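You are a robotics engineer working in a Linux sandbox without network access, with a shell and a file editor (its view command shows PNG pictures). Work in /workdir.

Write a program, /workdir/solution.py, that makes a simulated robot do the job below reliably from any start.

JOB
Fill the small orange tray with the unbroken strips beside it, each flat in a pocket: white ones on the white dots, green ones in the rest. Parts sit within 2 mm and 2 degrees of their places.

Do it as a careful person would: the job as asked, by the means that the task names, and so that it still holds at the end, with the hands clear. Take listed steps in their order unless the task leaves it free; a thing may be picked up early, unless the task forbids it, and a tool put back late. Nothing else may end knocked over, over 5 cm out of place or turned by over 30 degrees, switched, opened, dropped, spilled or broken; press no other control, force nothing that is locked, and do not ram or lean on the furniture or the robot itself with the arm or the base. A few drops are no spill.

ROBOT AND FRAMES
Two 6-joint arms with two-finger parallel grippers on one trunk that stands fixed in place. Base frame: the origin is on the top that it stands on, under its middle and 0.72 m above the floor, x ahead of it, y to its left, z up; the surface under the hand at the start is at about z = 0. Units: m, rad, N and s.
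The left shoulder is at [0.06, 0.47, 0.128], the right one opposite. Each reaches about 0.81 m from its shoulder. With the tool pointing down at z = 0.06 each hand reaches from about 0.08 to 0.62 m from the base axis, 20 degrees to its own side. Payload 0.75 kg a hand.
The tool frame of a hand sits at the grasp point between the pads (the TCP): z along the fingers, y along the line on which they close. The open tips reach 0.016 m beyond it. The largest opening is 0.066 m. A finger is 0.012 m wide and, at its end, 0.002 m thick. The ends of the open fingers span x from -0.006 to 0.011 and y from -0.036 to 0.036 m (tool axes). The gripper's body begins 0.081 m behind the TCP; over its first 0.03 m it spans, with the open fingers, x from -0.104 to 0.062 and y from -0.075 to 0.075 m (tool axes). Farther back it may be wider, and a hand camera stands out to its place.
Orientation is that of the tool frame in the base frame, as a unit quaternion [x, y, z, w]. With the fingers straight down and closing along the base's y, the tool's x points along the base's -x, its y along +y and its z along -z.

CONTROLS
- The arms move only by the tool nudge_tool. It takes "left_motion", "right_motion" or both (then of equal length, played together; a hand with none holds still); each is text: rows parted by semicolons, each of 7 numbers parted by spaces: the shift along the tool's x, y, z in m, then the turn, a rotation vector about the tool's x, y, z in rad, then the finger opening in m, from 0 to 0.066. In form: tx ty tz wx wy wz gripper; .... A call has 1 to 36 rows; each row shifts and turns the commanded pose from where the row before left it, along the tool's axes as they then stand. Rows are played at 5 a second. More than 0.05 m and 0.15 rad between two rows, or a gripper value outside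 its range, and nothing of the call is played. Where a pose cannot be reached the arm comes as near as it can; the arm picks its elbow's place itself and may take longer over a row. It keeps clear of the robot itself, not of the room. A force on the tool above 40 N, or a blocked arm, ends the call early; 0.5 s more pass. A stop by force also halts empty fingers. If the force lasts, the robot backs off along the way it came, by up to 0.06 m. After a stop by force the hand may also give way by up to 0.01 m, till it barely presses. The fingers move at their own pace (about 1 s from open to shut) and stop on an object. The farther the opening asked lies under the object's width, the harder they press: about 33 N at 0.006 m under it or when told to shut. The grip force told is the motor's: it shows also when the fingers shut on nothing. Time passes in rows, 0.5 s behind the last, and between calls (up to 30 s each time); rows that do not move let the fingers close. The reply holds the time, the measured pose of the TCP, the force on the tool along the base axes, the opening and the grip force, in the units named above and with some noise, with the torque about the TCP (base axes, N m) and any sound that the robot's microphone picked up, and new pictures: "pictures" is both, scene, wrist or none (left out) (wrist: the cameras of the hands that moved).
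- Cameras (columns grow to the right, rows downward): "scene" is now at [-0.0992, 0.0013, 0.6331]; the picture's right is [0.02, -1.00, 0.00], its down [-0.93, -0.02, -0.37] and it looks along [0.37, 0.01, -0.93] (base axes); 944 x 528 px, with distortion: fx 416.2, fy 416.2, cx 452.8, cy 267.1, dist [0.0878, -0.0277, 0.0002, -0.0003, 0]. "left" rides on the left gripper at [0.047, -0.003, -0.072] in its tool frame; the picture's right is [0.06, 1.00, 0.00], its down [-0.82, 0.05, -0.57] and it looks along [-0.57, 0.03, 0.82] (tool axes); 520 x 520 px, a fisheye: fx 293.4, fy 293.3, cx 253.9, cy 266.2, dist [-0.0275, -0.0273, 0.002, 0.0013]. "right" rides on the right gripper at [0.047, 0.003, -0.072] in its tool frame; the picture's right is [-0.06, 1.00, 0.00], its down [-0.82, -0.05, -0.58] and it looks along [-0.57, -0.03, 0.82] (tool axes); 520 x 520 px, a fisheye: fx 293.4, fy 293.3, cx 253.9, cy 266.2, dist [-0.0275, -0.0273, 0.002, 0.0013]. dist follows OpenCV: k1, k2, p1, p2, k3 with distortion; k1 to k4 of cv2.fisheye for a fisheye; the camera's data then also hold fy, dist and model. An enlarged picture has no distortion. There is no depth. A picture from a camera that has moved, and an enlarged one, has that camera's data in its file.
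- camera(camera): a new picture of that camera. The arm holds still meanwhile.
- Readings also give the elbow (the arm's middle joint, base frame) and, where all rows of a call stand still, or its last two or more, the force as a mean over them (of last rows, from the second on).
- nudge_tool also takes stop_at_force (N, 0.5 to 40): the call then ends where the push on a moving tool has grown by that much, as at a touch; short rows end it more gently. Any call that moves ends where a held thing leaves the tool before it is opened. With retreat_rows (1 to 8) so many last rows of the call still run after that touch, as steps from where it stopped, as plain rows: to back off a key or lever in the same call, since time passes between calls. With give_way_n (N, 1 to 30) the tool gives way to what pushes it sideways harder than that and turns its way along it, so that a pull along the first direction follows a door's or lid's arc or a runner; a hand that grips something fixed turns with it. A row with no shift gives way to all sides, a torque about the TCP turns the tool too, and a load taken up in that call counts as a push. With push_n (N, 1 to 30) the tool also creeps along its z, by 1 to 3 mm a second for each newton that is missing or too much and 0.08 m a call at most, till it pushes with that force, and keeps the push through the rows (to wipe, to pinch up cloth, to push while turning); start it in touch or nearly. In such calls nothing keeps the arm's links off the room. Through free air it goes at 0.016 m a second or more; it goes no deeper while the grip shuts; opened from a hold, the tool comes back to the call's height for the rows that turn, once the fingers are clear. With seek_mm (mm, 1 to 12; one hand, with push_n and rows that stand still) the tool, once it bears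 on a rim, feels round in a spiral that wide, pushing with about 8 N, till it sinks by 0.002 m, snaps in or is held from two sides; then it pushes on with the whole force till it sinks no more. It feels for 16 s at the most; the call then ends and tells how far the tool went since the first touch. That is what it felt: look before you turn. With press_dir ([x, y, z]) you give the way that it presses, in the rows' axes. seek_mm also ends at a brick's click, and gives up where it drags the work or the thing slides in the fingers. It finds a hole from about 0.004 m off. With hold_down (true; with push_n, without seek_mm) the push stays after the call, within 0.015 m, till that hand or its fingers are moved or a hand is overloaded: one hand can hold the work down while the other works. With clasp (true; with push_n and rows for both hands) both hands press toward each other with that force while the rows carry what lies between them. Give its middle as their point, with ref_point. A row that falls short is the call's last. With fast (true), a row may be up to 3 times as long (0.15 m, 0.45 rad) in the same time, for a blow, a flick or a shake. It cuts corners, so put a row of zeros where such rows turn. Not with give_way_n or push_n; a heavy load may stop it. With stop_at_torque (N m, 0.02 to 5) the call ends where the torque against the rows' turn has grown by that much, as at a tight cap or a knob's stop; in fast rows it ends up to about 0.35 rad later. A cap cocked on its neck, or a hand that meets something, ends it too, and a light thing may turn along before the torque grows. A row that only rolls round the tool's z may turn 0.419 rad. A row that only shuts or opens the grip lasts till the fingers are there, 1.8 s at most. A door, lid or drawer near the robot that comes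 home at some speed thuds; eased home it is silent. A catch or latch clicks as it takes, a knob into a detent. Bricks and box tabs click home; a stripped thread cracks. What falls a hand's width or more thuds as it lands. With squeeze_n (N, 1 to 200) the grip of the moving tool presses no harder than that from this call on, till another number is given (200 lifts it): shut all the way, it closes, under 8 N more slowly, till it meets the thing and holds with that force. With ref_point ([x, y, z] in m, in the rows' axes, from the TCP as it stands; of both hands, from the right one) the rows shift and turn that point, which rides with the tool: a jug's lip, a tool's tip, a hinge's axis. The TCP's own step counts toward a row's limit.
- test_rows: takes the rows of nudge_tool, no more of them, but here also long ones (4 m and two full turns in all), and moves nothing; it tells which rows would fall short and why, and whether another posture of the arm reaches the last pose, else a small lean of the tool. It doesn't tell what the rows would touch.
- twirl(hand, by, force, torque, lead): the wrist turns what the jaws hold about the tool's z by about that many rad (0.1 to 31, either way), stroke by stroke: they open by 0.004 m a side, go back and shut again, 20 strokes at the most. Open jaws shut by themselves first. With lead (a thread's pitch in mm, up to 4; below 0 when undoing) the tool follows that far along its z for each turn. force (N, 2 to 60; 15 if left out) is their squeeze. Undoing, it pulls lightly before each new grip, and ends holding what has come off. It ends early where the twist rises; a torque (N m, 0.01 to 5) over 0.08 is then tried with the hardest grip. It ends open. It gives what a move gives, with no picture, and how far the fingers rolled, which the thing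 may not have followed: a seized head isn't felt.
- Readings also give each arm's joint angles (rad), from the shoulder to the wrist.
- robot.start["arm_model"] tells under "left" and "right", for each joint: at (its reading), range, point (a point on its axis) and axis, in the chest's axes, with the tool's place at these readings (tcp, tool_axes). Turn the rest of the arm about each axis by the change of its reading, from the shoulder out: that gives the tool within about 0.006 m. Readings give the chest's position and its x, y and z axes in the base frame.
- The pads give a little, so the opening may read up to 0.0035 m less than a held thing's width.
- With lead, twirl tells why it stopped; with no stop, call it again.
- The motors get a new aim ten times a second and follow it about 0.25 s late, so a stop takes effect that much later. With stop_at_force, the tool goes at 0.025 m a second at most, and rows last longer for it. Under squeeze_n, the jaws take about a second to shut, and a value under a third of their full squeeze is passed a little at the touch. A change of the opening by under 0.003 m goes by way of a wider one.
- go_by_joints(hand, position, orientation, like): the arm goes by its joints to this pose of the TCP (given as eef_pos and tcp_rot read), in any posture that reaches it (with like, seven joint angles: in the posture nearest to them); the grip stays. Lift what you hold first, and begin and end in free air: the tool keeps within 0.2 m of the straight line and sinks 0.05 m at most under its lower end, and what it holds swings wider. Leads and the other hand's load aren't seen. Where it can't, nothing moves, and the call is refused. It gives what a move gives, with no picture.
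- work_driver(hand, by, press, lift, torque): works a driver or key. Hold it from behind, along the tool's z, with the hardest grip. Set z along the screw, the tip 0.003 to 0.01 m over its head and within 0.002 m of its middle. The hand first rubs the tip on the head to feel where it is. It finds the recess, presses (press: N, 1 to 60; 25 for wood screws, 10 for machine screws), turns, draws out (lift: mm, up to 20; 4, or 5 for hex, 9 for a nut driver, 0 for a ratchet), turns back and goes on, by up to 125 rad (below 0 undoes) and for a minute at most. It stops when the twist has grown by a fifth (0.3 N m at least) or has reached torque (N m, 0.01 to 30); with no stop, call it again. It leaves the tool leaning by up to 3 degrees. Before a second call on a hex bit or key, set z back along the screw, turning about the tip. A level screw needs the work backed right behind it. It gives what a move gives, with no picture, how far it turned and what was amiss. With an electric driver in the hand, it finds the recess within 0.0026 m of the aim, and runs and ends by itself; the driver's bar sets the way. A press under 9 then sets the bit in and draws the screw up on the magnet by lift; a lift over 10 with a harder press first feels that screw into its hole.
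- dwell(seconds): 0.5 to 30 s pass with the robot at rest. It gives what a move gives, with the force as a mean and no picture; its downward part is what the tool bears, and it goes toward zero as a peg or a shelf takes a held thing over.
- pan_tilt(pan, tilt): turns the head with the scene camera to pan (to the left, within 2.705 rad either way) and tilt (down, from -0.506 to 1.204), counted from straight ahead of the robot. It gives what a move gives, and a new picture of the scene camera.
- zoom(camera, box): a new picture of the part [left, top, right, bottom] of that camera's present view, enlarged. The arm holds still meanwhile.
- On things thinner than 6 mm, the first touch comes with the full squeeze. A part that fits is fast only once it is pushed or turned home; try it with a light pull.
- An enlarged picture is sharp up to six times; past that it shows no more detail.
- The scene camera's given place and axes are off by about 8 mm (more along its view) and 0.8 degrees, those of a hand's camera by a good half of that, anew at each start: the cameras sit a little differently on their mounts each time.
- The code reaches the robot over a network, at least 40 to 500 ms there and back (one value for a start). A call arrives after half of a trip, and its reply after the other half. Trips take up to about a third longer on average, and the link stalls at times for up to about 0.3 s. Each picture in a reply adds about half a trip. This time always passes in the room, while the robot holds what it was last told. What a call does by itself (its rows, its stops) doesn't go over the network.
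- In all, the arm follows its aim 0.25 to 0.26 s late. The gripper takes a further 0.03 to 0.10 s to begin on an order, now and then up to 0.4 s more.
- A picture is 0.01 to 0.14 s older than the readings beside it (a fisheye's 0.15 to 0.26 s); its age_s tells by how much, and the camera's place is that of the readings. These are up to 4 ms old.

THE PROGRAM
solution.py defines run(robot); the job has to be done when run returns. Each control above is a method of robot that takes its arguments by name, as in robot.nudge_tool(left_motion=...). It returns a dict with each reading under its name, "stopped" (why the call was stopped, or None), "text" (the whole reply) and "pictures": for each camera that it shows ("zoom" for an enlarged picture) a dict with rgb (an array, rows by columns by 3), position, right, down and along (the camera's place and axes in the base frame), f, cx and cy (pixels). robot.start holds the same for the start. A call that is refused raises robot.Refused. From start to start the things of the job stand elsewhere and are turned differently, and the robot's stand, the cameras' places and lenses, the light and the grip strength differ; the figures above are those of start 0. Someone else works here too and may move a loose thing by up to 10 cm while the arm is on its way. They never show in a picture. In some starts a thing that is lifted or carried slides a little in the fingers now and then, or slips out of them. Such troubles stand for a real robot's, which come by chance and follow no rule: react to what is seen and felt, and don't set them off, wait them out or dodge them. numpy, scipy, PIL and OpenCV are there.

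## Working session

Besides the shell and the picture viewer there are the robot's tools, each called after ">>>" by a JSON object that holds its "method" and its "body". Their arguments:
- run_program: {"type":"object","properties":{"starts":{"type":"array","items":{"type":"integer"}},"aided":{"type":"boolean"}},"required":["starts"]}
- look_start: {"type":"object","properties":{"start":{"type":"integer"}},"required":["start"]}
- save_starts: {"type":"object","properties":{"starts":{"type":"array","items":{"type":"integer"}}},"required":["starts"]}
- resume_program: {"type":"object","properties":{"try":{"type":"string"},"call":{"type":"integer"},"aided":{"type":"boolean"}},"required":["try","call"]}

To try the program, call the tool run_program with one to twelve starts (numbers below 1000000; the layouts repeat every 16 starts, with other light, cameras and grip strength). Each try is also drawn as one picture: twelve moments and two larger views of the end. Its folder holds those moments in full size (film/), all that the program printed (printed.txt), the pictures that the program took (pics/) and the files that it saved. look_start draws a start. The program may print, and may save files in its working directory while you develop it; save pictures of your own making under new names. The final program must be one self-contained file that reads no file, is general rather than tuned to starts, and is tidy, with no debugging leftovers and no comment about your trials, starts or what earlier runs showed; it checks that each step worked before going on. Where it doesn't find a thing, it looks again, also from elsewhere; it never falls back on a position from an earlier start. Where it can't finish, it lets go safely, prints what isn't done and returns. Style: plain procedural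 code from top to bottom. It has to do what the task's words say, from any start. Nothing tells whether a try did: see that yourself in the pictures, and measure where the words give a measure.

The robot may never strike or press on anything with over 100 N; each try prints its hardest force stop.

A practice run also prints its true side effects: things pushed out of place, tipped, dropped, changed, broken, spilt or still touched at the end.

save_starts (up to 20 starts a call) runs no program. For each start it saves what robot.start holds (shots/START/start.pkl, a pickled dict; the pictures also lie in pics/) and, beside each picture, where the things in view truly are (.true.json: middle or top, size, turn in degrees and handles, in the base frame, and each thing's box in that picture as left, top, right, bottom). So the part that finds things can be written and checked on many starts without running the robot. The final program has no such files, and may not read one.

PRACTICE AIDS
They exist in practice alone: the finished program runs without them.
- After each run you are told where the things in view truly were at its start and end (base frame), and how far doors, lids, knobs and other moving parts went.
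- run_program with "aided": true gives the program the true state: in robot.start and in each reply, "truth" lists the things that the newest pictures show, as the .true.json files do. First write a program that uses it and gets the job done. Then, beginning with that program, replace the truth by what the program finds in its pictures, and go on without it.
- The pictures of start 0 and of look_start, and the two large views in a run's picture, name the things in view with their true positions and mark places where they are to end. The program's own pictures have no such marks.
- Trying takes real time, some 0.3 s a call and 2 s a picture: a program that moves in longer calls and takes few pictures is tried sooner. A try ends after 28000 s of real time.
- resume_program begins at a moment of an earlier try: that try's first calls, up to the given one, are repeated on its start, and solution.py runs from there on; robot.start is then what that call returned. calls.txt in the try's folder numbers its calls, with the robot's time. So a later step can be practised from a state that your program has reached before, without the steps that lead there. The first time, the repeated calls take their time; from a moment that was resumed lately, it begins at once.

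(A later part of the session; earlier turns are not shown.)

>>> {"method": "run_program", "body": {"starts": [0,1,5,8,10,12], "aided": true}}

```text
start 0: the program ran to its end; ended at 830 s after 405 calls; force stops 0; side effects: hb strip is still touched; picture: runs/015_start0/film.png
truly, at the start (base frame, m): marble strip middle [0.242, 0.216, 0.004], turned -101.0 degrees; marble strip middle [0.172, 0.204, 0.004], turned -95.0 degrees; marble strip middle [0.254, -0.153, 0.004], turned -19.0 degrees; marble strip middle [0.372, -0.123, 0.004], turned 28.0 degrees; marble strip middle [0.136, -0.276, 0.004], turned 37.0 degrees; marble strip middle [0.242, -0.273, 0.004], turned 25.0 degrees; marble strip middle [0.038, -0.145, 0.004], turned 5.0 degrees; marble strip middle [0.016, 0.099, 0.004], turned -94.0 degrees; marble strip middle [0.058, 0.271, 0.004], turned -90.0 degrees; marble strip middle [0.127, 0.183, 0.004], turned -103.0 degrees; marble strip middle [0.231, 0.317, 0.004], turned -68.0 degrees; marble strip middle [0.159, -0.207, 0.004], turned 16.0 degrees; marble strip middle [0.034, -0.274, 0.004], turned -34.0 degrees; marble strip middle [0.038, -0.203, 0.004], turned -11.0 degrees; marble strip middle [0.296, 0.182, 0.004], turned -77.0 degrees; laid stone strip middle [0.435, 0.232, 0.008], turned 48.0 degrees
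truly, at the end (base frame, m): marble strip middle [0.128, 0.02, 0.01], turned 49.0 degrees; marble strip middle [0.172, 0.204, 0.004], turned -95.0 degrees; marble strip middle [0.176, 0.024, 0.01], turned 49.0 degrees; marble strip middle [0.199, 0.026, 0.01], turned 50.0 degrees; marble strip middle [0.136, -0.276, 0.004], turned 37.0 degrees; marble strip middle [0.121, -0.033, 0.01], turned -40.0 degrees; marble strip middle [0.142, -0.03, 0.035], turned 138.0 degrees; marble strip middle [0.016, 0.099, 0.004], turned -94.0 degrees; marble strip middle [0.058, 0.271, 0.004], turned -90.0 degrees; marble strip middle [0.223, 0.028, 0.01], turned 49.0 degrees; marble strip middle [0.231, 0.317, 0.004], turned -68.0 degrees; marble strip middle [0.152, 0.022, 0.01], turned 49.0 degrees; marble strip middle [0.034, -0.274, 0.004], turned -34.0 degrees; marble strip middle [0.223, -0.166, 0.004], turned 180.0 degrees; marble strip middle [0.296, 0.182, 0.004], turned -77.0 degrees; small pattern tray middle [0.168, 0.023, 0.004], turned -86.0 degrees
Looking again: the strip isn't where it was
Looking again: the strip isn't where it was
Looking again: the strip isn't where it was
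Looking again: the strip isn't where it was
Looking again: the strip isn't where it was
Looking again: the strip isn't where it was
Looking again: the strip isn't where it was
Not done: 9 pockets are still empty.

start 1: the program ran to its end; ended at 664 s after 300 calls; force stops 0; side effects: hb strip is still touched; picture: runs/015_start1/film.png
truly, at the start (base frame, m): marble strip middle [0.134, 0.182, 0.004], turned -92.0 degrees; marble strip middle [0.222, 0.185, 0.004], turned -75.0 degrees; marble strip middle [0.352, -0.02, 0.004], turned 25.0 degrees; marble strip middle [0.229, -0.145, 0.004], turned -18.0 degrees; marble strip middle [0.155, -0.29, 0.004], turned 0.0 degrees; marble strip middle [0.245, -0.202, 0.004], turned 5.0 degrees; marble strip middle [0.019, -0.132, 0.004], turned 2.0 degrees; marble strip middle [-0.036, 0.142, 0.004], turned -92.0 degrees; marble strip middle [0.066, 0.24, 0.004], turned -82.0 degrees; marble strip middle [0.017, 0.231, 0.004], turned -76.0 degrees; marble strip middle [0.105, 0.341, 0.004], turned -101.0 degrees; marble strip middle [0.112, -0.239, 0.004], turned -11.0 degrees; marble strip middle [0.039, -0.297, 0.004], turned 11.0 degrees; marble strip middle [-0.001, -0.217, 0.004], turned -2.0 degrees; marble strip middle [0.262, 0.27, 0.004], turned -89.0 degrees; small pattern tray middle [0.165, 0.005, 0.004], turned -89.0 degrees
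truly, at the end (base frame, m): marble strip middle [0.125, 0.017, 0.01], turned 45.0 degrees; marble strip middle [0.222, 0.185, 0.004], turned -75.0 degrees; marble strip middle [0.352, -0.02, 0.004], turned 25.0 degrees; marble strip middle [0.149, 0.017, 0.01], turned 45.0 degrees; marble strip middle [0.155, -0.29, 0.004], turned 0.0 degrees; marble strip middle [0.173, 0.017, 0.01], turned 45.0 degrees; marble strip middle [0.195, 0.01, 0.037], turned -134.0 degrees; marble strip middle [-0.036, 0.142, 0.004], turned -92.0 degrees; marble strip middle [0.066, 0.24, 0.004], turned -82.0 degrees; marble strip middle [0.017, 0.231, 0.004], turned -76.0 degrees; marble strip middle [0.105, 0.341, 0.004], turned -101.0 degrees; marble strip middle [0.209, -0.187, 0.004], turned -179.0 degrees; marble strip middle [0.039, -0.297, 0.004], turned 11.0 degrees; marble strip middle [-0.001, -0.217, 0.004], turned -2.0 degrees; marble strip middle [0.262, 0.27, 0.004], turned -89.0 degrees; small pattern tray middle [0.165, 0.017, 0.004], turned -90.0 degrees
Looking again: the strip slid in the fingers
Looking again: the strip isn't where it was
Looking again: the strip slid in the fingers
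Looking again: the strip slid in the fingers
Looking again: the strip slid in the fingers
Looking again: the strip slid in the fingers
Looking again: the strip slid in the fingers
Not done: 12 pockets are still empty.

start 5: the program ran to its end; ended at 717 s after 389 calls; force stops 0; side effects: hb strip is still touched; picture: runs/015_start5/film.png
truly, at the start (base frame, m): marble strip middle [0.138, 0.184, 0.004], turned -108.0 degrees; marble strip middle [0.301, 0.178, 0.004], turned -70.0 degrees; marble strip middle [0.334, -0.077, 0.004], turned -18.0 degrees; marble strip middle [0.243, -0.173, 0.004], turned 7.0 degrees; marble strip middle [0.219, -0.296, 0.004], turned -13.0 degrees; marble strip middle [0.235, -0.222, 0.004], turned 2.0 degrees; marble strip middle [0.031, -0.141, 0.004], turned 14.0 degrees; marble strip middle [0.077, 0.17, 0.004], turned -91.0 degrees; marble strip middle [0.193, 0.206, 0.004], turned -115.0 degrees; marble strip middle [0.013, 0.116, 0.004], turned -83.0 degrees; marble strip middle [0.124, 0.304, 0.004], turned -73.0 degrees; marble strip middle [0.128, -0.25, 0.004], turned 4.0 degrees; marble strip middle [0.093, -0.304, 0.004], turned -27.0 degrees; marble strip middle [0.006, -0.187, 0.004], turned -2.0 degrees; marble strip middle [0.308, 0.29, 0.004], turned -86.0 degrees; small pattern tray middle [0.165, 0.005, 0.004], turned -89.0 degrees
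truly, at the end (base frame, m): marble strip middle [0.125, 0.029, 0.01], turned 49.0 degrees; marble strip middle [0.301, 0.178, 0.004], turned -70.0 degrees; marble strip middle [0.334, -0.077, 0.004], turned -18.0 degrees; marble strip middle [0.149, 0.032, 0.01], turned 49.0 degrees; marble strip middle [0.117, -0.023, 0.01], turned -40.0 degrees; marble strip middle [0.173, 0.034, 0.01], turned 49.0 degrees; marble strip middle [0.142, -0.02, 0.035], turned 138.0 degrees; marble strip middle [0.22, 0.038, 0.01], turned 49.0 degrees; marble strip middle [0.196, 0.035, 0.01], turned 48.0 degrees; marble strip middle [0.013, 0.116, 0.004], turned -83.0 degrees; marble strip middle [0.124, 0.304, 0.004], turned -73.0 degrees; marble strip middle [0.208, -0.192, 0.004], turned -180.0 degrees; marble strip middle [0.093, -0.304, 0.004], turned -27.0 degrees; marble strip middle [0.006, -0.187, 0.004], turned -2.0 degrees; marble strip middle [0.308, 0.29, 0.004], turned -86.0 degrees; small pattern tray middle [0.165, 0.033, 0.004], turned -86.0 degrees
Looking again: the strip doesn't go into its pocket
Looking again: the strip isn't where it was
Looking again: the strip isn't where it was
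Looking again: the strip isn't where it was
Looking again: the strip isn't where it was
Looking again: the strip isn't where it was
Looking again: the strip isn't where it was
Not done: 9 pockets are still empty.

start 8: the program ran to its end; ended at 863 s after 466 calls; force stops 2, the hardest at 40 N; side effects: hb strip is still touched; picture: runs/015_start8/film.png
truly, at the start (base frame, m): marble strip middle [0.122, 0.177, 0.004], turned -89.0 degrees; marble strip middle [0.227, 0.166, 0.004], turned -85.0 degrees; marble strip middle [0.263, -0.132, 0.004], turned 14.0 degrees; marble strip middle [0.247, -0.183, 0.004], turned -7.0 degrees; marble strip middle [0.135, -0.294, 0.004], turned -7.0 degrees; marble strip middle [0.238, -0.234, 0.004], turned -4.0 degrees; marble strip middle [0.007, -0.119, 0.004], turned -33.0 degrees; marble strip middle [0.165, 0.198, 0.004], turned -85.0 degrees; marble strip middle [-0.023, 0.3, 0.004], turned -90.0 degrees; marble strip middle [0.086, 0.278, 0.004], turned -80.0 degrees; marble strip middle [0.127, 0.269, 0.004], turned -90.0 degrees; marble strip middle [0.111, -0.194, 0.004], turned 5.0 degrees; marble strip middle [0.093, -0.247, 0.004], turned 10.0 degrees; marble strip middle [0.023, -0.184, 0.004], turned -16.0 degrees; marble strip middle [0.082, 0.188, 0.004], turned -104.0 degrees; laid stone strip middle [0.435, 0.232, 0.008], turned 48.0 degrees
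truly, at the end (base frame, m): marble strip middle [0.117, 0.037, 0.01], turned 49.0 degrees; marble strip middle [0.188, 0.042, 0.01], turned -132.0 degrees; marble strip middle [0.263, -0.132, 0.004], turned 14.0 degrees; marble strip middle [0.141, 0.039, 0.01], turned 49.0 degrees; marble strip middle [0.135, -0.294, 0.004], turned -7.0 degrees; marble strip middle [0.108, -0.016, 0.01], turned 140.0 degrees; marble strip middle [0.007, -0.119, 0.004], turned -33.0 degrees; marble strip middle [0.211, 0.044, 0.01], turned 49.0 degrees; marble strip middle [-0.023, 0.3, 0.004], turned -90.0 degrees; marble strip middle [0.086, 0.278, 0.004], turned -80.0 degrees; marble strip middle [0.164, 0.041, 0.01], turned 49.0 degrees; marble strip middle [0.111, -0.194, 0.004], turned 5.0 degrees; marble strip middle [0.093, -0.247, 0.004], turned 10.0 degrees; marble strip middle [0.023, -0.184, 0.004], turned -16.0 degrees; marble strip middle [0.082, 0.188, 0.004], turned -104.0 degrees; small pattern tray middle [0.156, 0.04, 0.004], turned -86.0 degrees
Looking again: the strip doesn't go into its pocket
Looking again: a move ended early
Looking again: the strip doesn't go into its pocket
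Looking again: a move ended early
Looking again: the tray isn't where it was
Looking again: the tray isn't where it was
Looking again: the tray isn't where it was
Not done: 10 pockets are still empty.

start 10: the program ran to its end; ended at 1138 s after 574 calls; force stops 0; side effects: hb strip is still touched; picture: runs/015_start10/film.png
truly, at the start (base frame, m): marble strip middle [0.118, 0.196, 0.004], turned -73.0 degrees; marble strip middle [0.288, 0.185, 0.004], turned -62.0 degrees; marble strip middle [0.361, -0.043, 0.004], turned -6.0 degrees; marble strip middle [0.308, -0.139, 0.004], turned -25.0 degrees; marble strip middle [0.143, -0.28, 0.004], turned 9.0 degrees; marble strip middle [0.203, -0.154, 0.004], turned -24.0 degrees; marble strip middle [0.028, -0.145, 0.004], turned -13.0 degrees; marble strip middle [0.167, 0.165, 0.004], turned -89.0 degrees; marble strip middle [0.054, 0.231, 0.004], turned -90.0 degrees; marble strip middle [0.014, 0.161, 0.004], turned -85.0 degrees; marble strip middle [0.231, 0.324, 0.004], turned -93.0 degrees; marble strip middle [0.17, -0.221, 0.004], turned -14.0 degrees; marble strip middle [0.134, -0.331, 0.004], turned -23.0 degrees; marble strip middle [0.042, -0.239, 0.004], turned 34.0 degrees; marble strip middle [0.201, 0.22, 0.004], turned -88.0 degrees; small pattern tray middle [0.165, 0.005, 0.004], turned -89.0 degrees
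truly, at the end (base frame, m): marble strip middle [0.221, 0.011, 0.01], turned 46.0 degrees; marble strip middle [0.182, 0.061, 0.035], turned 136.0 degrees; marble strip middle [0.163, -0.043, 0.01], turned -43.0 degrees; marble strip middle [0.197, 0.011, 0.01], turned -134.0 degrees; marble strip middle [0.116, -0.044, 0.01], turned -44.0 degrees; marble strip middle [0.174, 0.01, 0.01], turned 46.0 degrees; marble strip middle [0.187, -0.043, 0.01], turned 136.0 degrees; marble strip middle [0.211, -0.187, 0.004], turned 1.0 degrees; marble strip middle [0.054, 0.231, 0.004], turned -90.0 degrees; marble strip middle [0.208, 0.063, 0.01], turned 136.0 degrees; marble strip middle [0.212, -0.218, 0.004], turned 2.0 degrees; marble strip middle [0.15, 0.01, 0.01], turned 47.0 degrees; marble strip middle [0.134, -0.331, 0.004], turned -23.0 degrees; marble strip middle [0.139, -0.044, 0.01], turned 137.0 degrees; marble strip middle [0.126, 0.008, 0.01], turned 46.0 degrees; small pattern tray middle [0.166, 0.01, 0.004], turned -89.0 degrees
Looking again: the strip isn't where it was
Looking again: the strip isn't where it was
Looking again: the tray isn't where it was
Looking again: the tray isn't where it was
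Looking again: the tray isn't where it was
Looking again: the tray isn't where it was
Looking again: the strip isn't where it was
Not done: 5 pockets are still empty.

start 12: the program ran to its end; ended at 720 s after 407 calls; force stops 0; side effects: hb strip is still touched; picture: runs/015_start12/film.png
truly, at the start (base frame, m): marble strip middle [0.109, 0.205, 0.004], turned -88.0 degrees; marble strip middle [0.253, 0.189, 0.004], turned -112.0 degrees; marble strip middle [0.353, -0.051, 0.004], turned 6.0 degrees; marble strip middle [0.216, -0.158, 0.004], turned 11.0 degrees; marble strip middle [0.127, -0.253, 0.004], turned 6.0 degrees; marble strip middle [0.213, -0.301, 0.004], turned -6.0 degrees; marble strip middle [0.036, -0.141, 0.004], turned -2.0 degrees; marble strip middle [0.142, 0.173, 0.004], turned -90.0 degrees; marble strip middle [0.092, 0.347, 0.004], turned -84.0 degrees; marble strip middle [0.062, 0.187, 0.004], turned -87.0 degrees; marble strip middle [0.18, 0.184, 0.004], turned -85.0 degrees; marble strip middle [0.193, -0.21, 0.004], turned 0.0 degrees; marble strip middle [0.01, -0.254, 0.004], turned 3.0 degrees; marble strip middle [0.093, -0.184, 0.004], turned -5.0 degrees; marble strip middle [0.199, 0.274, 0.004], turned -108.0 degrees; laid stone strip middle [0.435, 0.232, 0.008], turned 48.0 degrees
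truly, at the end (base frame, m): marble strip middle [0.109, 0.205, 0.004], turned -88.0 degrees; marble strip middle [0.197, 0.02, 0.01], turned -130.0 degrees; marble strip middle [0.119, -0.041, 0.01], turned -39.0 degrees; marble strip middle [0.149, 0.015, 0.01], turned 50.0 degrees; marble strip middle [0.218, -0.173, 0.004], turned 180.0 degrees; marble strip middle [0.173, 0.018, 0.01], turned 50.0 degrees; marble strip middle [0.036, -0.141, 0.004], turned -2.0 degrees; marble strip middle [0.142, 0.173, 0.004], turned -90.0 degrees; marble strip middle [0.092, 0.347, 0.004], turned -84.0 degrees; marble strip middle [0.062, 0.187, 0.004], turned -87.0 degrees; marble strip middle [0.126, 0.013, 0.01], turned 50.0 degrees; marble strip middle [0.217, -0.219, 0.004], turned 0.0 degrees; marble strip middle [0.01, -0.254, 0.004], turned 3.0 degrees; marble strip middle [0.142, -0.035, 0.037], turned -41.0 degrees; marble strip middle [0.22, 0.022, 0.01], turned 50.0 degrees; small pattern tray middle [0.165, 0.017, 0.004], turned -85.0 degrees
Looking again: the strip isn't where it was
Looking again: the strip isn't where it was
Looking again: the strip isn't where it was
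Looking again: the strip isn't where it was
Looking again: the strip isn't where it was
Looking again: the strip isn't where it was
Looking again: the strip isn't where it was
Not done: 9 pockets are still empty.
```

```bash
cd /workdir; for s in 0 5 10 12; do echo "== $s"; grep -B2 -E "TROUBLE" runs/015_start$s/out.txt | grep -v "^--" | grep -v "free pitch" | cut -c1-90 | tr -s ' ' | paste -sd' ' | sed 's/TROUBLE [^[]*/&\n/g' | sed 's/\[[0-9]* [0-9]*s\]//2g' | cut -c1-170; done; grep -E "REPLY" runs/015_start*/out.txt | cut -c1-300
```

```text
== 0
[193 380s] strip 2 [ 65.9 63.6 0. 100. ] None  strip 1 [56.8 38.6 8.3] None  TROUBLE the strip isn't where it was 
[221 434s] strip 2 [ 84.1 70.5 0. 100. ] None  strip 1 [84.1 72.7 8.3] None  TROUBLE the strip isn't where it was 
[250 499s] strip 2 [ 77.3 68.2 8.3 100. ] None  strip 1 [79.5 72.7 8.3] None  TROUBLE the strip isn't where it was 
[281 567s] strip 2 [ 81.8 68.2 0. 100. ] None  strip 1 [75. 70.5 0. ] None  TROUBLE the strip isn't where it was 
[314 640s] strip 2 [ 81.8 81.8 0. 100. ] None  strip 1 [81.8 81.8 0. ] None  TROUBLE the strip isn't where it was 
[349 721s] strip 2 [ 75. 68.2 0. 100. ] None  strip 1 [75. 65.9 0. ] None  TROUBLE the strip isn't where it was 
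[405 830s] strip 2 [ 77.3 68.2 0. 100. ] None  strip 1 [77.3 68.2 0. ] None  TROUBLE the strip isn't where it was

== 5
[135 252s] corner [-0.3 -0.5 0.3 0.7] tilt [12.2 -7.2 16.9] grip [ 28.6 -0.1 -3.3   AGAIN  TROUBLE the strip doesn't go into its pocket 
[246 449s] strip 2 [ 72.7 65.9 0. 100. ] None  strip 1 [72.7 65.9 0. ] None  TROUBLE the strip isn't where it was 
[273 496s] strip 2 [ 81.8 68.2 0. 100. ] None  strip 1 [81.8 68.2 0. ] None  TROUBLE the strip isn't where it was 
[302 556s] strip 2 [ 75. 65.9 16.7 100. ] None  strip 1 [75. 68.2 16.7] None  TROUBLE the strip isn't where it was 
[330 608s] strip 2 [ 77.3 68.2 8.3 100. ] None  strip 1 [77.3 68.2 8.3] None  TROUBLE the strip isn't where it was 
[360 658s] strip 2 [ 75. 68.2 0. 100. ] None  strip 1 [72.7 70.5 0. ] None  TROUBLE the strip isn't where it was 
[389 717s] strip 2 [ 72.7 65.9 0. 100. ] None  strip 1 [72.7 68.2 0. ] None  TROUBLE the strip isn't where it was

== 10
[173 330s] strip 2 [ 70.5 68.2 0. 100. ] None  strip 1 [70.5 68.2 0. ] None  TROUBLE the strip isn't where it was 
[200 380s] strip 2 [ 70.5 68.2 0. 100. ] None  strip 1 [70.5 63.6 0. ] None  TROUBLE the strip isn't where it was 
[353 691s] strip 2 [ 81.8 81.8 100. 100. ] [ 0.1 0.3 -0.1 0. 0.4 -12.9]  tray 96 (62, 61, 134, 96) [-0.3 0.3 0.8 -0.2 2.2 2. ]  TROUBLE the tray isn't where it was 
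[410 791s] strip 2 [ 81.8 72.7 100. 100. ] [ -0.2 0.4 0.2 0. 0.3 -16.9]  tray 99 (65, 65, 133, 99) [-0.7 -0.9 0.8 1.2 4.4 -5.7]  TROUBLE the tray isn't where it was 
[468 911s] strip 2 [ 84.1 70.5 100. 100. ] [ -0.1 0.4 0.2 0. 0.3 -14.5]  tray 100 (69, 68, 135, 100) [-0.1 -0.7 0.8 0.9 4.1 -3.2]  TROUBLE the tray isn't where it was 
[524 1037s] strip 2 [ 84.1 72.7 100. 100. ] [ -0.2 0.6 0.2 -0. 0.3 -19.5]  tray 106 (70, 70, 137, 106) [-0.1 -0.6 1.1 -0.1 6.9 -3.5]  TROUBLE the tray isn't where it was 
[574 1138s] strip 2 [75. 75. 8.3 0. ] None  strip 1 [75. 75. 0.] None  TROUBLE the strip isn't where it was

== 12
[192 344s] strip 2 [ 81.8 0. 100. 100. ] None  strip 1 [ 81.8 0. 100. ] None  TROUBLE the strip isn't where it was 
[227 404s] strip 2 [ 81.8 0. 100. 100. ] None  strip 1 [ 81.8 0. 100. ] None  TROUBLE the strip isn't where it was 
[266 480s] strip 2 [ 81.8 11.4 100. 100. ] None  strip 1 [ 0. 79.5 100. ] None  TROUBLE the strip isn't where it was 
[325 580s] strip 2 [ 77.3 77.3 0. 100. ] None  strip 1 [79.5 79.5 0. ] None  TROUBLE the strip isn't where it was 
[353 627s] strip 2 [ 81.8 72.7 0. 100. ] None  strip 1 [81.8 72.7 0. ] None  TROUBLE the strip isn't where it was 
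[380 674s] strip 2 [ 72.7 72.7 0. 100. ] None  strip 1 [70.5 70.5 0. ] None  TROUBLE the strip isn't where it was 
[407 720s] strip 2 [ 79.5 72.7 0. 100. ] None  strip 1 [81.8 72.7 0. ] None  TROUBLE the strip isn't where it was

runs/015_start8/out.txt:[205 386s]   REPLY nudge_tool stopped in row 4 (left hand): the force on the tool passed its limit at 40 N (the readings are from after the stop); the commanded pose is now the measured one ['stops so far: 1, the hardest at 40 N', 'stopped in row 4 (left hand): the force on t
runs/015_start8/out.txt:[206 387s]   REPLY nudge_tool None ['stops so far: 1, the hardest at 40 N']
runs/015_start8/out.txt:[207 388s]   REPLY go_by_joints None ['stops so far: 1, the hardest at 40 N']
runs/015_start8/out.txt:[208 395s]   REPLY nudge_tool None ['stops so far: 1, the hardest at 40 N']
runs/015_start8/out.txt:[209 396s]   REPLY pan_tilt None ['stops so far: 1, the hardest at 40 N']
runs/015_start8/out.txt:[213 405s]   REPLY nudge_tool None ['stops so far: 1, the hardest at 40 N']
runs/015_start8/out.txt:[214 406s]   REPLY nudge_tool None ['stops so far: 1, the hardest at 40 N']
runs/015_start8/out.txt:[215 408s]   REPLY nudge_tool None ['stops so far: 1, the hardest at 40 N']
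runs/015_start8/out.txt:[216 410s]   REPLY nudge_tool None ['stops so far: 1, the hardest at 40 N']
runs/015_start8/out.txt:[217 411s]   REPLY nudge_tool None ['stops so far: 1, the hardest at 40 N']
runs/015_start8/out.txt:[218 412s]   REPLY nudge_tool None ['stops so far: 1, the hardest at 40 N']
runs/015_start8/out.txt:[219 414s]   REPLY nudge_tool None ['stops so far: 1, the hardest at 40 N']
runs/015_start8/out.txt:[220 415s]   REPLY nudge_tool None ['stops so far: 1, the hardest at 40 N']
runs/015_start8/out.txt:[221 416s]   REPLY nudge_tool None ['stops so far: 1, the hardest at 40 N']
runs/015_start8/out.txt:[222 417s]   REPLY nudge_tool None ['stops so far: 1, the hardest at 40 N']
runs/015_start8/out.txt:[223 418s]   REPLY nudge_tool None ['stops so far: 1, the hardest at 40 N']
runs/015_start8/out.txt:[224 420s]   REPLY nudge_tool None ['stops so far: 1, the hardest at 40 N']
runs/015_start8/out.txt:[225 420s]   REPLY nudge_tool None ['stops so far: 1, the hardest at 40 N']
runs/015_start8/out.txt:[226 421s]   REPLY nudge_tool None ['stops so far: 1, the hardest at 40 N']
runs/015_start8/out.txt:[227 423s]   REPLY nudge_tool None ['stops so far: 1, the hardest at 40 N']
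runs/015_start8/out.txt:[228 424s]   REPLY nudge_tool None ['stops so far: 1, the hardest at 40 N']
runs/015_start8/out.txt:[229 426s]   REPLY nudge_tool None ['stops so far: 1, the hardest at 40 N']
runs/015_start8/out.txt:[230 432s]   REPLY nudge_tool None ['stops so far: 1, the hardest at 40 N']
runs/015_start8/out.txt:[231 433s]   REPLY nudge_tool None ['stops so far: 1, the hardest at 40 N']
runs/015_start8/out.txt:[232 436s]   REPLY nudge_tool None ['stops so far: 1, the hardest at 40 N']
runs/015_start8/out.txt:[233 437s]   REPLY nudge_tool None ['stops so far: 1, the hardest at 40 N']
runs/015_start8/out.txt:[234 438s]   REPLY nudge_tool None ['stops so far: 1, the hardest at 40 N']
runs/015_start8/out.txt:[235 439s]   REPLY nudge_tool None ['stops so far: 1, the hardest at 40 N']
runs/015_start8/out.txt:[236 442s]   REPLY nudge_tool None ['stops so far: 1, the hardest at 40 N']
runs/015_start8/out.txt:[237 443s]   REPLY nudge_tool None ['stops so far: 1, the hardest at 40 N']
runs/015_start8/out.txt:[238 446s]   REPLY nudge_tool None ['stops so far: 1, the hardest at 40 N']
runs/015_start8/out.txt:[239 447s]   REPLY nudge_tool None ['stops so far: 1, the hardest at 40 N']
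runs/015_start8/out.txt:[240 449s]   REPLY nudge_tool None ['stops so far: 1, the hardest at 40 N']
runs/015_start8/out.txt:[241 451s]   REPLY nudge_tool None ['stops so far: 1, the hardest at 40 N']
runs/015_start8/out.txt:[242 454s]   REPLY nudge_tool None ['stops so far: 1, the hardest at 40 N']
runs/015_start8/out.txt:[243 455s]   REPLY nudge_tool None ['stops so far: 1, the hardest at 40 N']
runs/015_start8/out.txt:[244 458s]   REPLY nudge_tool None ['stops so far: 1, the hardest at 40 N']
runs/015_start8/out.txt:[245 459s]   REPLY nudge_tool None ['stops so far: 1, the hardest at 40 N']
runs/015_start8/out.txt:[246 461s]   REPLY nudge_tool None ['stops so far: 1, the hardest at 40 N']
runs/015_start8/out.txt:[247 463s]   REPLY nudge_tool None ['stops so far: 1, the hardest at 40 N']
runs/015_start8/out.txt:[248 464s]   REPLY nudge_tool None ['stops so far: 1, the hardest at 40 N']
runs/015_start8/out.txt:[249 467s]   REPLY nudge_tool None ['stops so far: 1, the hardest at 40 N']
runs/015_start8/out.txt:[250 468s]   REPLY nudge_tool None ['stops so far: 1, the hardest at 40 N']
runs/015_start8/out.txt:[251 472s]   REPLY nudge_tool None ['stops so far: 1, the hardest at 40 N']
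runs/015_start8/out.txt:[252 472s]   REPLY nudge_tool None ['stops so far: 1, the hardest at 40 N']
runs/015_start8/out.txt:[253 474s]   REPLY nudge_tool None ['stops so far: 1, the hardest at 40 N']
runs/015_start8/out.txt:[254 476s]   REPLY nudge_tool None ['stops so far: 1, the hardest at 40 N']
runs/015_start8/out.txt:[255 479s]   REPLY nudge_tool None ['stops so far: 1, the hardest at 40 N']
runs/015_start8/out.txt:[256 480s]   REPLY nudge_tool None ['stops so far: 1, the hardest at 40 N']
runs/015_start8/out.txt:[257 483s]   REPLY nudge_tool None ['stops so far: 1, the hardest at 40 N']
runs/015_start8/out.txt:[258 484s]   REPLY nudge_tool None ['stops so far: 1, the hardest at 40 N']
runs/015_start8/out.txt:[259 486s]   REPLY nudge_tool None ['stops so far: 1, the hardest at 40 N']
runs/015_start8/out.txt:[260 488s]   REPLY nudge_tool None ['stops so far: 1, the hardest at 40 N']
runs/015_start8/out.txt:[261 491s]   REPLY nudge_tool None ['stops so far: 1, the hardest at 40 N']
runs/015_start8/out.txt:[262 492s]   REPLY pan_tilt None ['stops so far: 1, the hardest at 40 N']
runs/015_start8/out.txt:[266 504s]   REPLY nudge_tool None ['stops so far: 1, the hardest at 40 N']
runs/015_start8/out.txt:[267 506s]   REPLY nudge_tool None ['stops so far: 1, the hardest at 40 N']
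runs/015_start8/out.txt:[268 508s]   REPLY nudge_tool None ['stops so far: 1, the hardest at 40 N']
runs/015_start8/out.txt:[269 509s]   REPLY nudge_tool None ['stops so far: 1, the hardest at 40 N']
runs/015_start8/out.txt:[270 510s]   REPLY nudge_tool None ['stops so far: 1, the hardest at 40 N']
runs/015_start8/out.txt:[271 512s]   REPLY nudge_tool None ['stops so far: 1, the hardest at 40 N']
runs/015_start8/out.txt:[272 514s]   REPLY nudge_tool None ['stops so far: 1, the hardest at 40 N']
runs/015_start8/out.txt:[273 521s]   REPLY nudge_tool None ['stops so far: 1, the hardest at 40 N']
runs/015_start8/out.txt:[274 523s]   REPLY nudge_tool None ['stops so far: 1, the hardest at 40 N']
runs/015_start8/out.txt:[275 524s]   REPLY pan_tilt None ['stops so far: 1, the hardest at 40 N']
runs/015_start8/out.txt:[279 532s]   REPLY nudge_tool None ['stops so far: 1, the hardest at 40 N']
runs/015_start8/out.txt:[280 532s]   REPLY nudge_tool None ['stops so far: 1, the hardest at 40 N']
runs/015_start8/out.txt:[281 534s]   REPLY nudge_tool None ['stops so far: 1, the hardest at 40 N']
runs/015_start8/out.txt:[282 536s]   REPLY nudge_tool None ['stops so far: 1, the hardest at 40 N']
runs/015_start8/out.txt:[283 537s]   REPLY nudge_tool None ['stops so far: 1, the hardest at 40 N']
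runs/015_start8/out.txt:[284 539s]   REPLY nudge_tool None ['stops so far: 1, the hardest at 40 N']
runs/015_start8/out.txt:[285 540s]   REPLY nudge_tool None ['stops so far: 1, the hardest at 40 N']
runs/015_start8/out.txt:[286 541s]   REPLY nudge_tool None ['stops so far: 1, the hardest at 40 N']
runs/015_start8/out.txt:[287 542s]   REPLY nudge_tool None ['stops so far: 1, the hardest at 40 N']
runs/015_start8/out.txt:[288 543s]   REPLY nudge_tool None ['stops so far: 1, the hardest at 40 N']
runs/015_start8/out.txt:[289 544s]   REPLY nudge_tool None ['stops so far: 1, the hardest at 40 N']
runs/015_start8/out.txt:[290 546s]   REPLY nudge_tool None ['stops so far: 1, the hardest at 40 N']
runs/015_start8/out.txt:[291 548s]   REPLY nudge_tool None ['stops so far: 1, the hardest at 40 N']
runs/015_start8/out.txt:[292 552s]   REPLY nudge_tool None ['stops so far: 1, the hardest at 40 N']
runs/015_start8/out.txt:[293 552s]   REPLY nudge_tool None ['stops so far: 1, the hardest at 40 N']
runs/015_start8/out.txt:[294 554s]   REPLY nudge_tool None ['stops so far: 1, the hardest at 40 N']
runs/015_start8/out.txt:[295 558s]   REPLY nudge_tool None ['stops so far: 1, the hardest at 40 N']
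runs/015_start8/out.txt:[296 558s]   REPLY nudge_tool None ['stops so far: 1, the hardest at 40 N']
runs/015_start8/out.txt:[297 560s]   REPLY nudge_tool None ['stops so far: 1, the hardest at 40 N']
runs/015_start8/out.txt:[298 561s]   REPLY nudge_tool None ['stops so far: 1, the hardest at 40 N']
runs/015_start8/out.txt:[299 563s]   REPLY nudge_tool None ['stops so far: 1, the hardest at 40 N']
runs/015_start8/out.txt:[300 565s]   REPLY nudge_tool None ['stops so far: 1, the hardest at 40 N']
runs/015_start8/out.txt:[301 566s]   REPLY nudge_tool None ['stops so far: 1, the hardest at 40 N']
runs/015_start8/out.txt:[302 567s]   REPLY nudge_tool None ['stops so far: 1, the hardest at 40 N']
runs/015_start8/out.txt:[303 570s]   REPLY nudge_tool None ['stops so far: 1, the hardest at 40 N']
runs/015_start8/out.txt:[304 571s]   REPLY nudge_tool None ['stops so far: 1, the hardest at 40 N']
runs/015_start8/out.txt:[305 573s]   REPLY nudge_tool None ['stops so far: 1, the hardest at 40 N']
runs/015_start8/out.txt:[306 574s]   REPLY nudge_tool None ['stops so far: 1, the hardest at 40 N']
runs/015_start8/out.txt:[307 578s]   REPLY nudge_tool None ['stops so far: 1, the hardest at 40 N']
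runs/015_start8/out.txt:[308 578s]   REPLY nudge_tool None ['stops so far: 1, the hardest at 40 N']
runs/015_start8/out.txt:[309 580s]   REPLY nudge_tool None ['stops so far: 1, the hardest at 40 N']
runs/015_start8/out.txt:[310 581s]   REPLY nudge_tool None ['stops so far: 1, the hardest at 40 N']
runs/015_start8/out.txt:[311 583s]   REPLY nudge_tool None ['stops so far: 1, the hardest at 40 N']
runs/015_start8/out.txt:[312 584s]   REPLY nudge_tool None ['stops so far: 1, the hardest at 40 N']
runs/015_start8/out.txt:[314 591s]   REPLY nudge_tool None ['stops so far: 1, the hardest at 40 N']
runs/015_start8/out.txt:[315 592s]   REPLY nudge_tool None ['stops so far: 1, the hardest at 40 N']
runs/015_start8/out.txt:[316 594s]   REPLY nudge_tool None ['stops so far: 1, the hardest at 40 N']
runs/015_start8/out.txt:[317 595s]   REPLY nudge_tool None ['stops so far: 1, the hardest at 40 N']
runs/015_start8/out.txt:[318 597s]   REPLY nudge_tool None ['stops so far: 1, the hardest at 40 N']
runs/015_start8/out.txt:[319 598s]   REPLY nudge_tool None ['stops so far: 1, the hardest at 40 N']
runs/015_start8/out.txt:[320 600s]   REPLY nudge_tool None ['stops so far: 1, the hardest at 40 N']
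runs/015_start8/out.txt:[321 601s]   REPLY nudge_tool None ['stops so far: 1, the hardest at 40 N']
runs/015_start8/out.txt:[322 602s]   REPLY nudge_tool None ['stops so far: 1, the hardest at 40 N']
runs/015_start8/out.txt:[323 603s]   REPLY nudge_tool None ['stops so far: 1, the hardest at 40 N']
runs/015_start8/out.txt:[324 605s]   REPLY nudge_tool None ['stops so far: 1, the hardest at 40 N']
runs/015_start8/out.txt:[325 606s]   REPLY nudge_tool None ['stops so far: 1, the hardest at 40 N']
runs/015_start8/out.txt:[326 608s]   REPLY nudge_tool None ['stops so far: 1, the hardest at 40 N']
runs/015_start8/out.txt:[327 609s]   REPLY nudge_tool stopped in row 4 (left hand): the force on the tool passed its limit at 40 N (the readings are from after the stop); the commanded pose is now the measured one ['stops so far: 2, the hardest at 40 N', 'stopped in row 4 (left hand): the force on t
runs/015_start8/out.txt:[328 611s]   REPLY nudge_tool None ['stops so far: 2, the hardest at 40 N']
runs/015_start8/out.txt:[329 612s]   REPLY go_by_joints None ['stops so far: 2, the hardest at 40 N']
runs/015_start8/out.txt:[330 619s]   REPLY nudge_tool None ['stops so far: 2, the hardest at 40 N']
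runs/015_start8/out.txt:[331 620s]   REPLY pan_tilt None ['stops so far: 2, the hardest at 40 N']
runs/015_start8/out.txt:[335 629s]   REPLY nudge_tool None ['stops so far: 2, the hardest at 40 N']
runs/015_start8/out.txt:[336 630s]   REPLY nudge_tool None ['stops so far: 2, the hardest at 40 N']
runs/015_start8/out.txt:[337 631s]   REPLY nudge_tool None ['stops so far: 2, the hardest at 40 N']
runs/015_start8/out.txt:[338 632s]   REPLY nudge_tool None ['stops so far: 2, the hardest at 40 N']
runs/015_start8/out.txt:[339 634s]   REPLY nudge_tool None ['stops so far: 2, the hardest at 40 N']
runs/015_start8/out.txt:[340 635s]   REPLY nudge_tool None ['stops so far: 2, the hardest at 40 N']
runs/015_start8/out.txt:[341 636s]   REPLY nudge_tool None ['stops so far: 2, the hardest at 40 N']
runs/015_start8/out.txt:[342 637s]   REPLY nudge_tool None ['stops so far: 2, the hardest at 40 N']
runs/015_start8/out.txt:[343 639s]   REPLY nudge_tool None ['stops so far: 2, the hardest at 40 N']
runs/015_start8/out.txt:[344 640s]   REPLY nudge_tool None ['stops so far: 2, the hardest at 40 N']
runs/015_start8/out.txt:[345 641s]   REPLY nudge_tool None ['stops so far: 2, the hardest at 40 N']
runs/015_start8/out.txt:[346 642s]   REPLY nudge_tool None ['stops so far: 2, the hardest at 40 N']
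runs/015_start8/out.txt:[347 643s]   REPLY nudge_tool None ['stops so far: 2, the hardest at 40 N']
runs/015_start8/out.txt:[348 644s]   REPLY nudge_tool None ['stops so far: 2, the hardest at 40 N']
runs/015_start8/out.txt:[349 646s]   REPLY nudge_tool None ['stops so far: 2, the hardest at 40 N']
runs/015_start8/out.txt:[350 646s]   REPLY nudge_tool None ['stops so far: 2, the hardest at 40 N']
runs/015_start8/out.txt:[351 648s]   REPLY nudge_tool None ['stops so far: 2, the hardest at 40 N']
runs/015_start8/out.txt:[352 648s]   REPLY nudge_tool None ['stops so far: 2, the hardest at 40 N']
runs/015_start8/out.txt:[353 650s]   REPLY nudge_tool None ['stops so far: 2, the hardest at 40 N']
runs/015_start8/out.txt:[354 652s]   REPLY nudge_tool None ['stops so far: 2, the hardest at 40 N']
runs/015_start8/out.txt:[355 656s]   REPLY nudge_tool None ['stops so far: 2, the hardest at 40 N']
runs/015_start8/out.txt:[356 656s]   REPLY nudge_tool None ['stops so far: 2, the hardest at 40 N']
runs/015_start8/out.txt:[357 658s]   REPLY nudge_tool None ['stops so far: 2, the hardest at 40 N']
runs/015_start8/out.txt:[358 660s]   REPLY nudge_tool None ['stops so far: 2, the hardest at 40 N']
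runs/015_start8/out.txt:[359 662s]   REPLY nudge_tool None ['stops so far: 2, the hardest at 40 N']
runs/015_start8/out.txt:[360 663s]   REPLY nudge_tool None ['stops so far: 2, the hardest at 40 N']
runs/015_start8/out.txt:[361 666s]   REPLY nudge_tool None ['stops so far: 2, the hardest at 40 N']
runs/015_start8/out.txt:[362 667s]   REPLY nudge_tool None ['stops so far: 2, the hardest at 40 N']
runs/015_start8/out.txt:[363 669s]   REPLY nudge_tool None ['stops so far: 2, the hardest at 40 N']
runs/015_start8/out.txt:[364 671s]   REPLY nudge_tool None ['stops so far: 2, the hardest at 40 N']
runs/015_start8/out.txt:[365 672s]   REPLY nudge_tool None ['stops so far: 2, the hardest at 40 N']
runs/015_start8/out.txt:[366 675s]   REPLY nudge_tool None ['stops so far: 2, the hardest at 40 N']
runs/015_start8/out.txt:[367 676s]   REPLY nudge_tool None ['stops so far: 2, the hardest at 40 N']
runs/015_start8/out.txt:[368 680s]   REPLY nudge_tool None ['stops so far: 2, the hardest at 40 N']
runs/015_start8/out.txt:[369 680s]   REPLY nudge_tool None ['stops so far: 2, the hardest at 40 N']
runs/015_start8/out.txt:[370 682s]   REPLY nudge_tool None ['stops so far: 2, the hardest at 40 N']
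runs/015_start8/out.txt:[371 682s]   REPLY nudge_tool None ['stops so far: 2, the hardest at 40 N']
runs/015_start8/out.txt:[372 684s]   REPLY nudge_tool None ['stops so far: 2, the hardest at 40 N']
runs/015_start8/out.txt:[373 685s]   REPLY nudge_tool None ['stops so far: 2, the hardest at 40 N']
runs/015_start8/out.txt:[375 692s]   REPLY nudge_tool None ['stops so far: 2, the hardest at 40 N']
runs/015_start8/out.txt:[376 696s]   REPLY nudge_tool None ['stops so far: 2, the hardest at 40 N']
runs/015_start8/out.txt:[377 696s]   REPLY nudge_tool None ['stops so far: 2, the hardest at 40 N']
runs/015_start8/out.txt:[378 698s]   REPLY nudge_tool None ['stops so far: 2, the hardest at 40 N']
runs/015_start8/out.txt:[379 700s]   REPLY nudge_tool None ['stops so far: 2, the hardest at 40 N']
runs/015_start8/out.txt:[380 701s]   REPLY nudge_tool None ['stops so far: 2, the hardest at 40 N']
runs/015_start8/out.txt:[381 702s]   REPLY nudge_tool None ['stops so far: 2, the hardest at 40 N']
runs/015_start8/out.txt:[382 703s]   REPLY nudge_tool None ['stops so far: 2, the hardest at 40 N']
runs/015_start8/out.txt:[383 705s]   REPLY nudge_tool None ['stops so far: 2, the hardest at 40 N']
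runs/015_start8/out.txt:[384 706s]   REPLY nudge_tool None ['stops so far: 2, the hardest at 40 N']
runs/015_start8/out.txt:[385 711s]   REPLY nudge_tool None ['stops so far: 2, the hardest at 40 N']
runs/015_start8/out.txt:[386 712s]   REPLY nudge_tool None ['stops so far: 2, the hardest at 40 N']
runs/015_start8/out.txt:[387 714s]   REPLY nudge_tool None ['stops so far: 2, the hardest at 40 N']
runs/015_start8/out.txt:[388 715s]   REPLY nudge_tool None ['stops so far: 2, the hardest at 40 N']
runs/015_start8/out.txt:[389 716s]   REPLY nudge_tool None ['stops so far: 2, the hardest at 40 N']
runs/015_start8/out.txt:[390 719s]   REPLY nudge_tool None ['stops so far: 2, the hardest at 40 N']
runs/015_start8/out.txt:[391 720s]   REPLY nudge_tool None ['stops so far: 2, the hardest at 40 N']
runs/015_start8/out.txt:[392 724s]   REPLY nudge_tool None ['stops so far: 2, the hardest at 40 N']
runs/015_start8/out.txt:[393 724s]   REPLY nudge_tool None ['stops so far: 2, the hardest at 40 N']
runs/015_start8/out.txt:[394 726s]   REPLY nudge_tool None ['stops so far: 2, the hardest at 40 N']
runs/015_start8/out.txt:[395 730s]   REPLY nudge_tool None ['stops so far: 2, the hardest at 40 N']
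runs/015_start8/out.txt:[396 731s]   REPLY pan_tilt None ['stops so far: 2, the hardest at 40 N']
runs/015_start8/out.txt:[400 739s]   REPLY nudge_tool None ['stops so far: 2, the hardest at 40 N']
runs/015_start8/out.txt:[401 741s]   REPLY nudge_tool None ['stops so far: 2, the hardest at 40 N']
runs/015_start8/out.txt:[402 742s]   REPLY nudge_tool None ['stops so far: 2, the hardest at 40 N']
runs/015_start8/out.txt:[403 743s]   REPLY nudge_tool None ['stops so far: 2, the hardest at 40 N']
runs/015_start8/out.txt:[404 745s]   REPLY nudge_tool None ['stops so far: 2, the hardest at 40 N']
runs/015_start8/out.txt:[405 746s]   REPLY nudge_tool None ['stops so far: 2, the hardest at 40 N']
runs/015_start8/out.txt:[406 750s]   REPLY nudge_tool None ['stops so far: 2, the hardest at 40 N']
runs/015_start8/out.txt:[407 752s]   REPLY pan_tilt None ['stops so far: 2, the hardest at 40 N']
runs/015_start8/out.txt:[411 759s]   REPLY nudge_tool None ['stops so far: 2, the hardest at 40 N']
runs/015_start8/out.txt:[412 759s]   REPLY nudge_tool None ['stops so far: 2, the hardest at 40 N']
runs/015_start8/out.txt:[413 762s]   REPLY nudge_tool None ['stops so far: 2, the hardest at 40 N']
runs/015_start8/out.txt:[414 763s]   REPLY nudge_tool None ['stops so far: 2, the hardest at 40 N']
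runs/015_start8/out.txt:[415 764s]   REPLY nudge_tool None ['stops so far: 2, the hardest at 40 N']
runs/015_start8/out.txt:[416 765s]   REPLY nudge_tool None ['stops so far: 2, the hardest at 40 N']
runs/015_start8/out.txt:[417 766s]   REPLY nudge_tool None ['stops so far: 2, the hardest at 40 N']
runs/015_start8/out.txt:[418 768s]   REPLY nudge_tool None ['stops so far: 2, the hardest at 40 N']
runs/015_start8/out.txt:[419 769s]   REPLY nudge_tool None ['stops so far: 2, the hardest at 40 N']
runs/015_start8/out.txt:[420 773s]   REPLY nudge_tool None ['stops so far: 2, the hardest at 40 N']
runs/015_start8/out.txt:[421 774s]   REPLY nudge_tool None ['stops so far: 2, the hardest at 40 N']
runs/015_start8/out.txt:[422 776s]   REPLY nudge_tool None ['stops so far: 2, the hardest at 40 N']
runs/015_start8/out.txt:[423 778s]   REPLY nudge_tool None ['stops so far: 2, the hardest at 40 N']
runs/015_start8/out.txt:[424 781s]   REPLY nudge_tool None ['stops so far: 2, the hardest at 40 N']
runs/015_start8/out.txt:[425 781s]   REPLY nudge_tool None ['stops so far: 2, the hardest at 40 N']
runs/015_start8/out.txt:[426 785s]   REPLY nudge_tool None ['stops so far: 2, the hardest at 40 N']
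runs/015_start8/out.txt:[427 786s]   REPLY nudge_tool None ['stops so far: 2, the hardest at 40 N']
runs/015_start8/out.txt:[428 788s]   REPLY nudge_tool None ['stops so far: 2, the hardest at 40 N']
runs/015_start8/out.txt:[429 792s]   REPLY nudge_tool None ['stops so far: 2, the hardest at 40 N']
runs/015_start8/out.txt:[430 793s]   REPLY pan_tilt None ['stops so far: 2, the hardest at 40 N']
runs/015_start8/out.txt:[434 800s]   REPLY nudge_tool None ['stops so far: 2, the hardest at 40 N']
runs/015_start8/out.txt:[435 802s]   REPLY nudge_tool None ['stops so far: 2, the hardest at 40 N']
runs/015_start8/out.txt:[436 803s]   REPLY nudge_tool None ['stops so far: 2, the hardest at 40 N']
runs/015_start8/out.txt:[437 804s]   REPLY nudge_tool None ['stops so far: 2, the hardest at 40 N']
runs/015_start8/out.txt:[438 806s]   REPLY nudge_tool None ['stops so far: 2, the hardest at 40 N']
runs/015_start8/out.txt:[439 808s]   REPLY nudge_tool None ['stops so far: 2, the hardest at 40 N']
runs/015_start8/out.txt:[440 812s]   REPLY nudge_tool None ['stops so far: 2, the hardest at 40 N']
runs/015_start8/out.txt:[441 813s]   REPLY pan_tilt None ['stops so far: 2, the hardest at 40 N']
runs/015_start8/out.txt:[445 824s]   REPLY nudge_tool None ['stops so far: 2, the hardest at 40 N']
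runs/015_start8/out.txt:[446 826s]   REPLY nudge_tool None ['stops so far: 2, the hardest at 40 N']
runs/015_start8/out.txt:[447 826s]   REPLY nudge_tool None ['stops so far: 2, the hardest at 40 N']
runs/015_start8/out.txt:[448 828s]   REPLY nudge_tool None ['stops so far: 2, the hardest at 40 N']
runs/015_start8/out.txt:[449 830s]   REPLY nudge_tool None ['stops so far: 2, the hardest at 40 N']
runs/015_start8/out.txt:[450 832s]   REPLY nudge_tool None ['stops so far: 2, the hardest at 40 N']
runs/015_start8/out.txt:[451 833s]   REPLY nudge_tool None ['stops so far: 2, the hardest at 40 N']
runs/015_start8/out.txt:[452 834s]   REPLY nudge_tool None ['stops so far: 2, the hardest at 40 N']
runs/015_start8/out.txt:[453 834s]   REPLY nudge_tool None ['stops so far: 2, the hardest at 40 N']
runs/015_start8/out.txt:[454 836s]   REPLY nudge_tool None ['stops so far: 2, the hardest at 40 N']
runs/015_start8/out.txt:[455 837s]   REPLY nudge_tool None ['stops so far: 2, the hardest at 40 N']
runs/015_start8/out.txt:[456 839s]   REPLY nudge_tool None ['stops so far: 2, the hardest at 40 N']
runs/015_start8/out.txt:[457 847s]   REPLY nudge_tool None ['stops so far: 2, the hardest at 40 N']
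runs/015_start8/out.txt:[458 849s]   REPLY nudge_tool None ['stops so far: 2, the hardest at 40 N']
runs/015_start8/out.txt:[459 850s]   REPLY nudge_tool None ['stops so far: 2, the hardest at 40 N']
runs/015_start8/out.txt:[460 852s]   REPLY nudge_tool None ['stops so far: 2, the hardest at 40 N']
runs/015_start8/out.txt:[461 855s]   REPLY nudge_tool None ['stops so far: 2, the hardest at 40 N']
runs/015_start8/out.txt:[462 856s]   REPLY nudge_tool None ['stops so far: 2, the hardest at 40 N']
runs/015_start8/out.txt:[463 858s]   REPLY nudge_tool None ['stops so far: 2, the hardest at 40 N']
runs/015_start8/out.txt:[464 859s]   REPLY nudge_tool None ['stops so far: 2, the hardest at 40 N']
runs/015_start8/out.txt:[465 862s]   REPLY nudge_tool None ['stops so far: 2, the hardest at 40 N']
runs/015_start8/out.txt:[466 863s]   REPLY nudge_tool None ['stops so far: 2, the hardest at 40 N']
```

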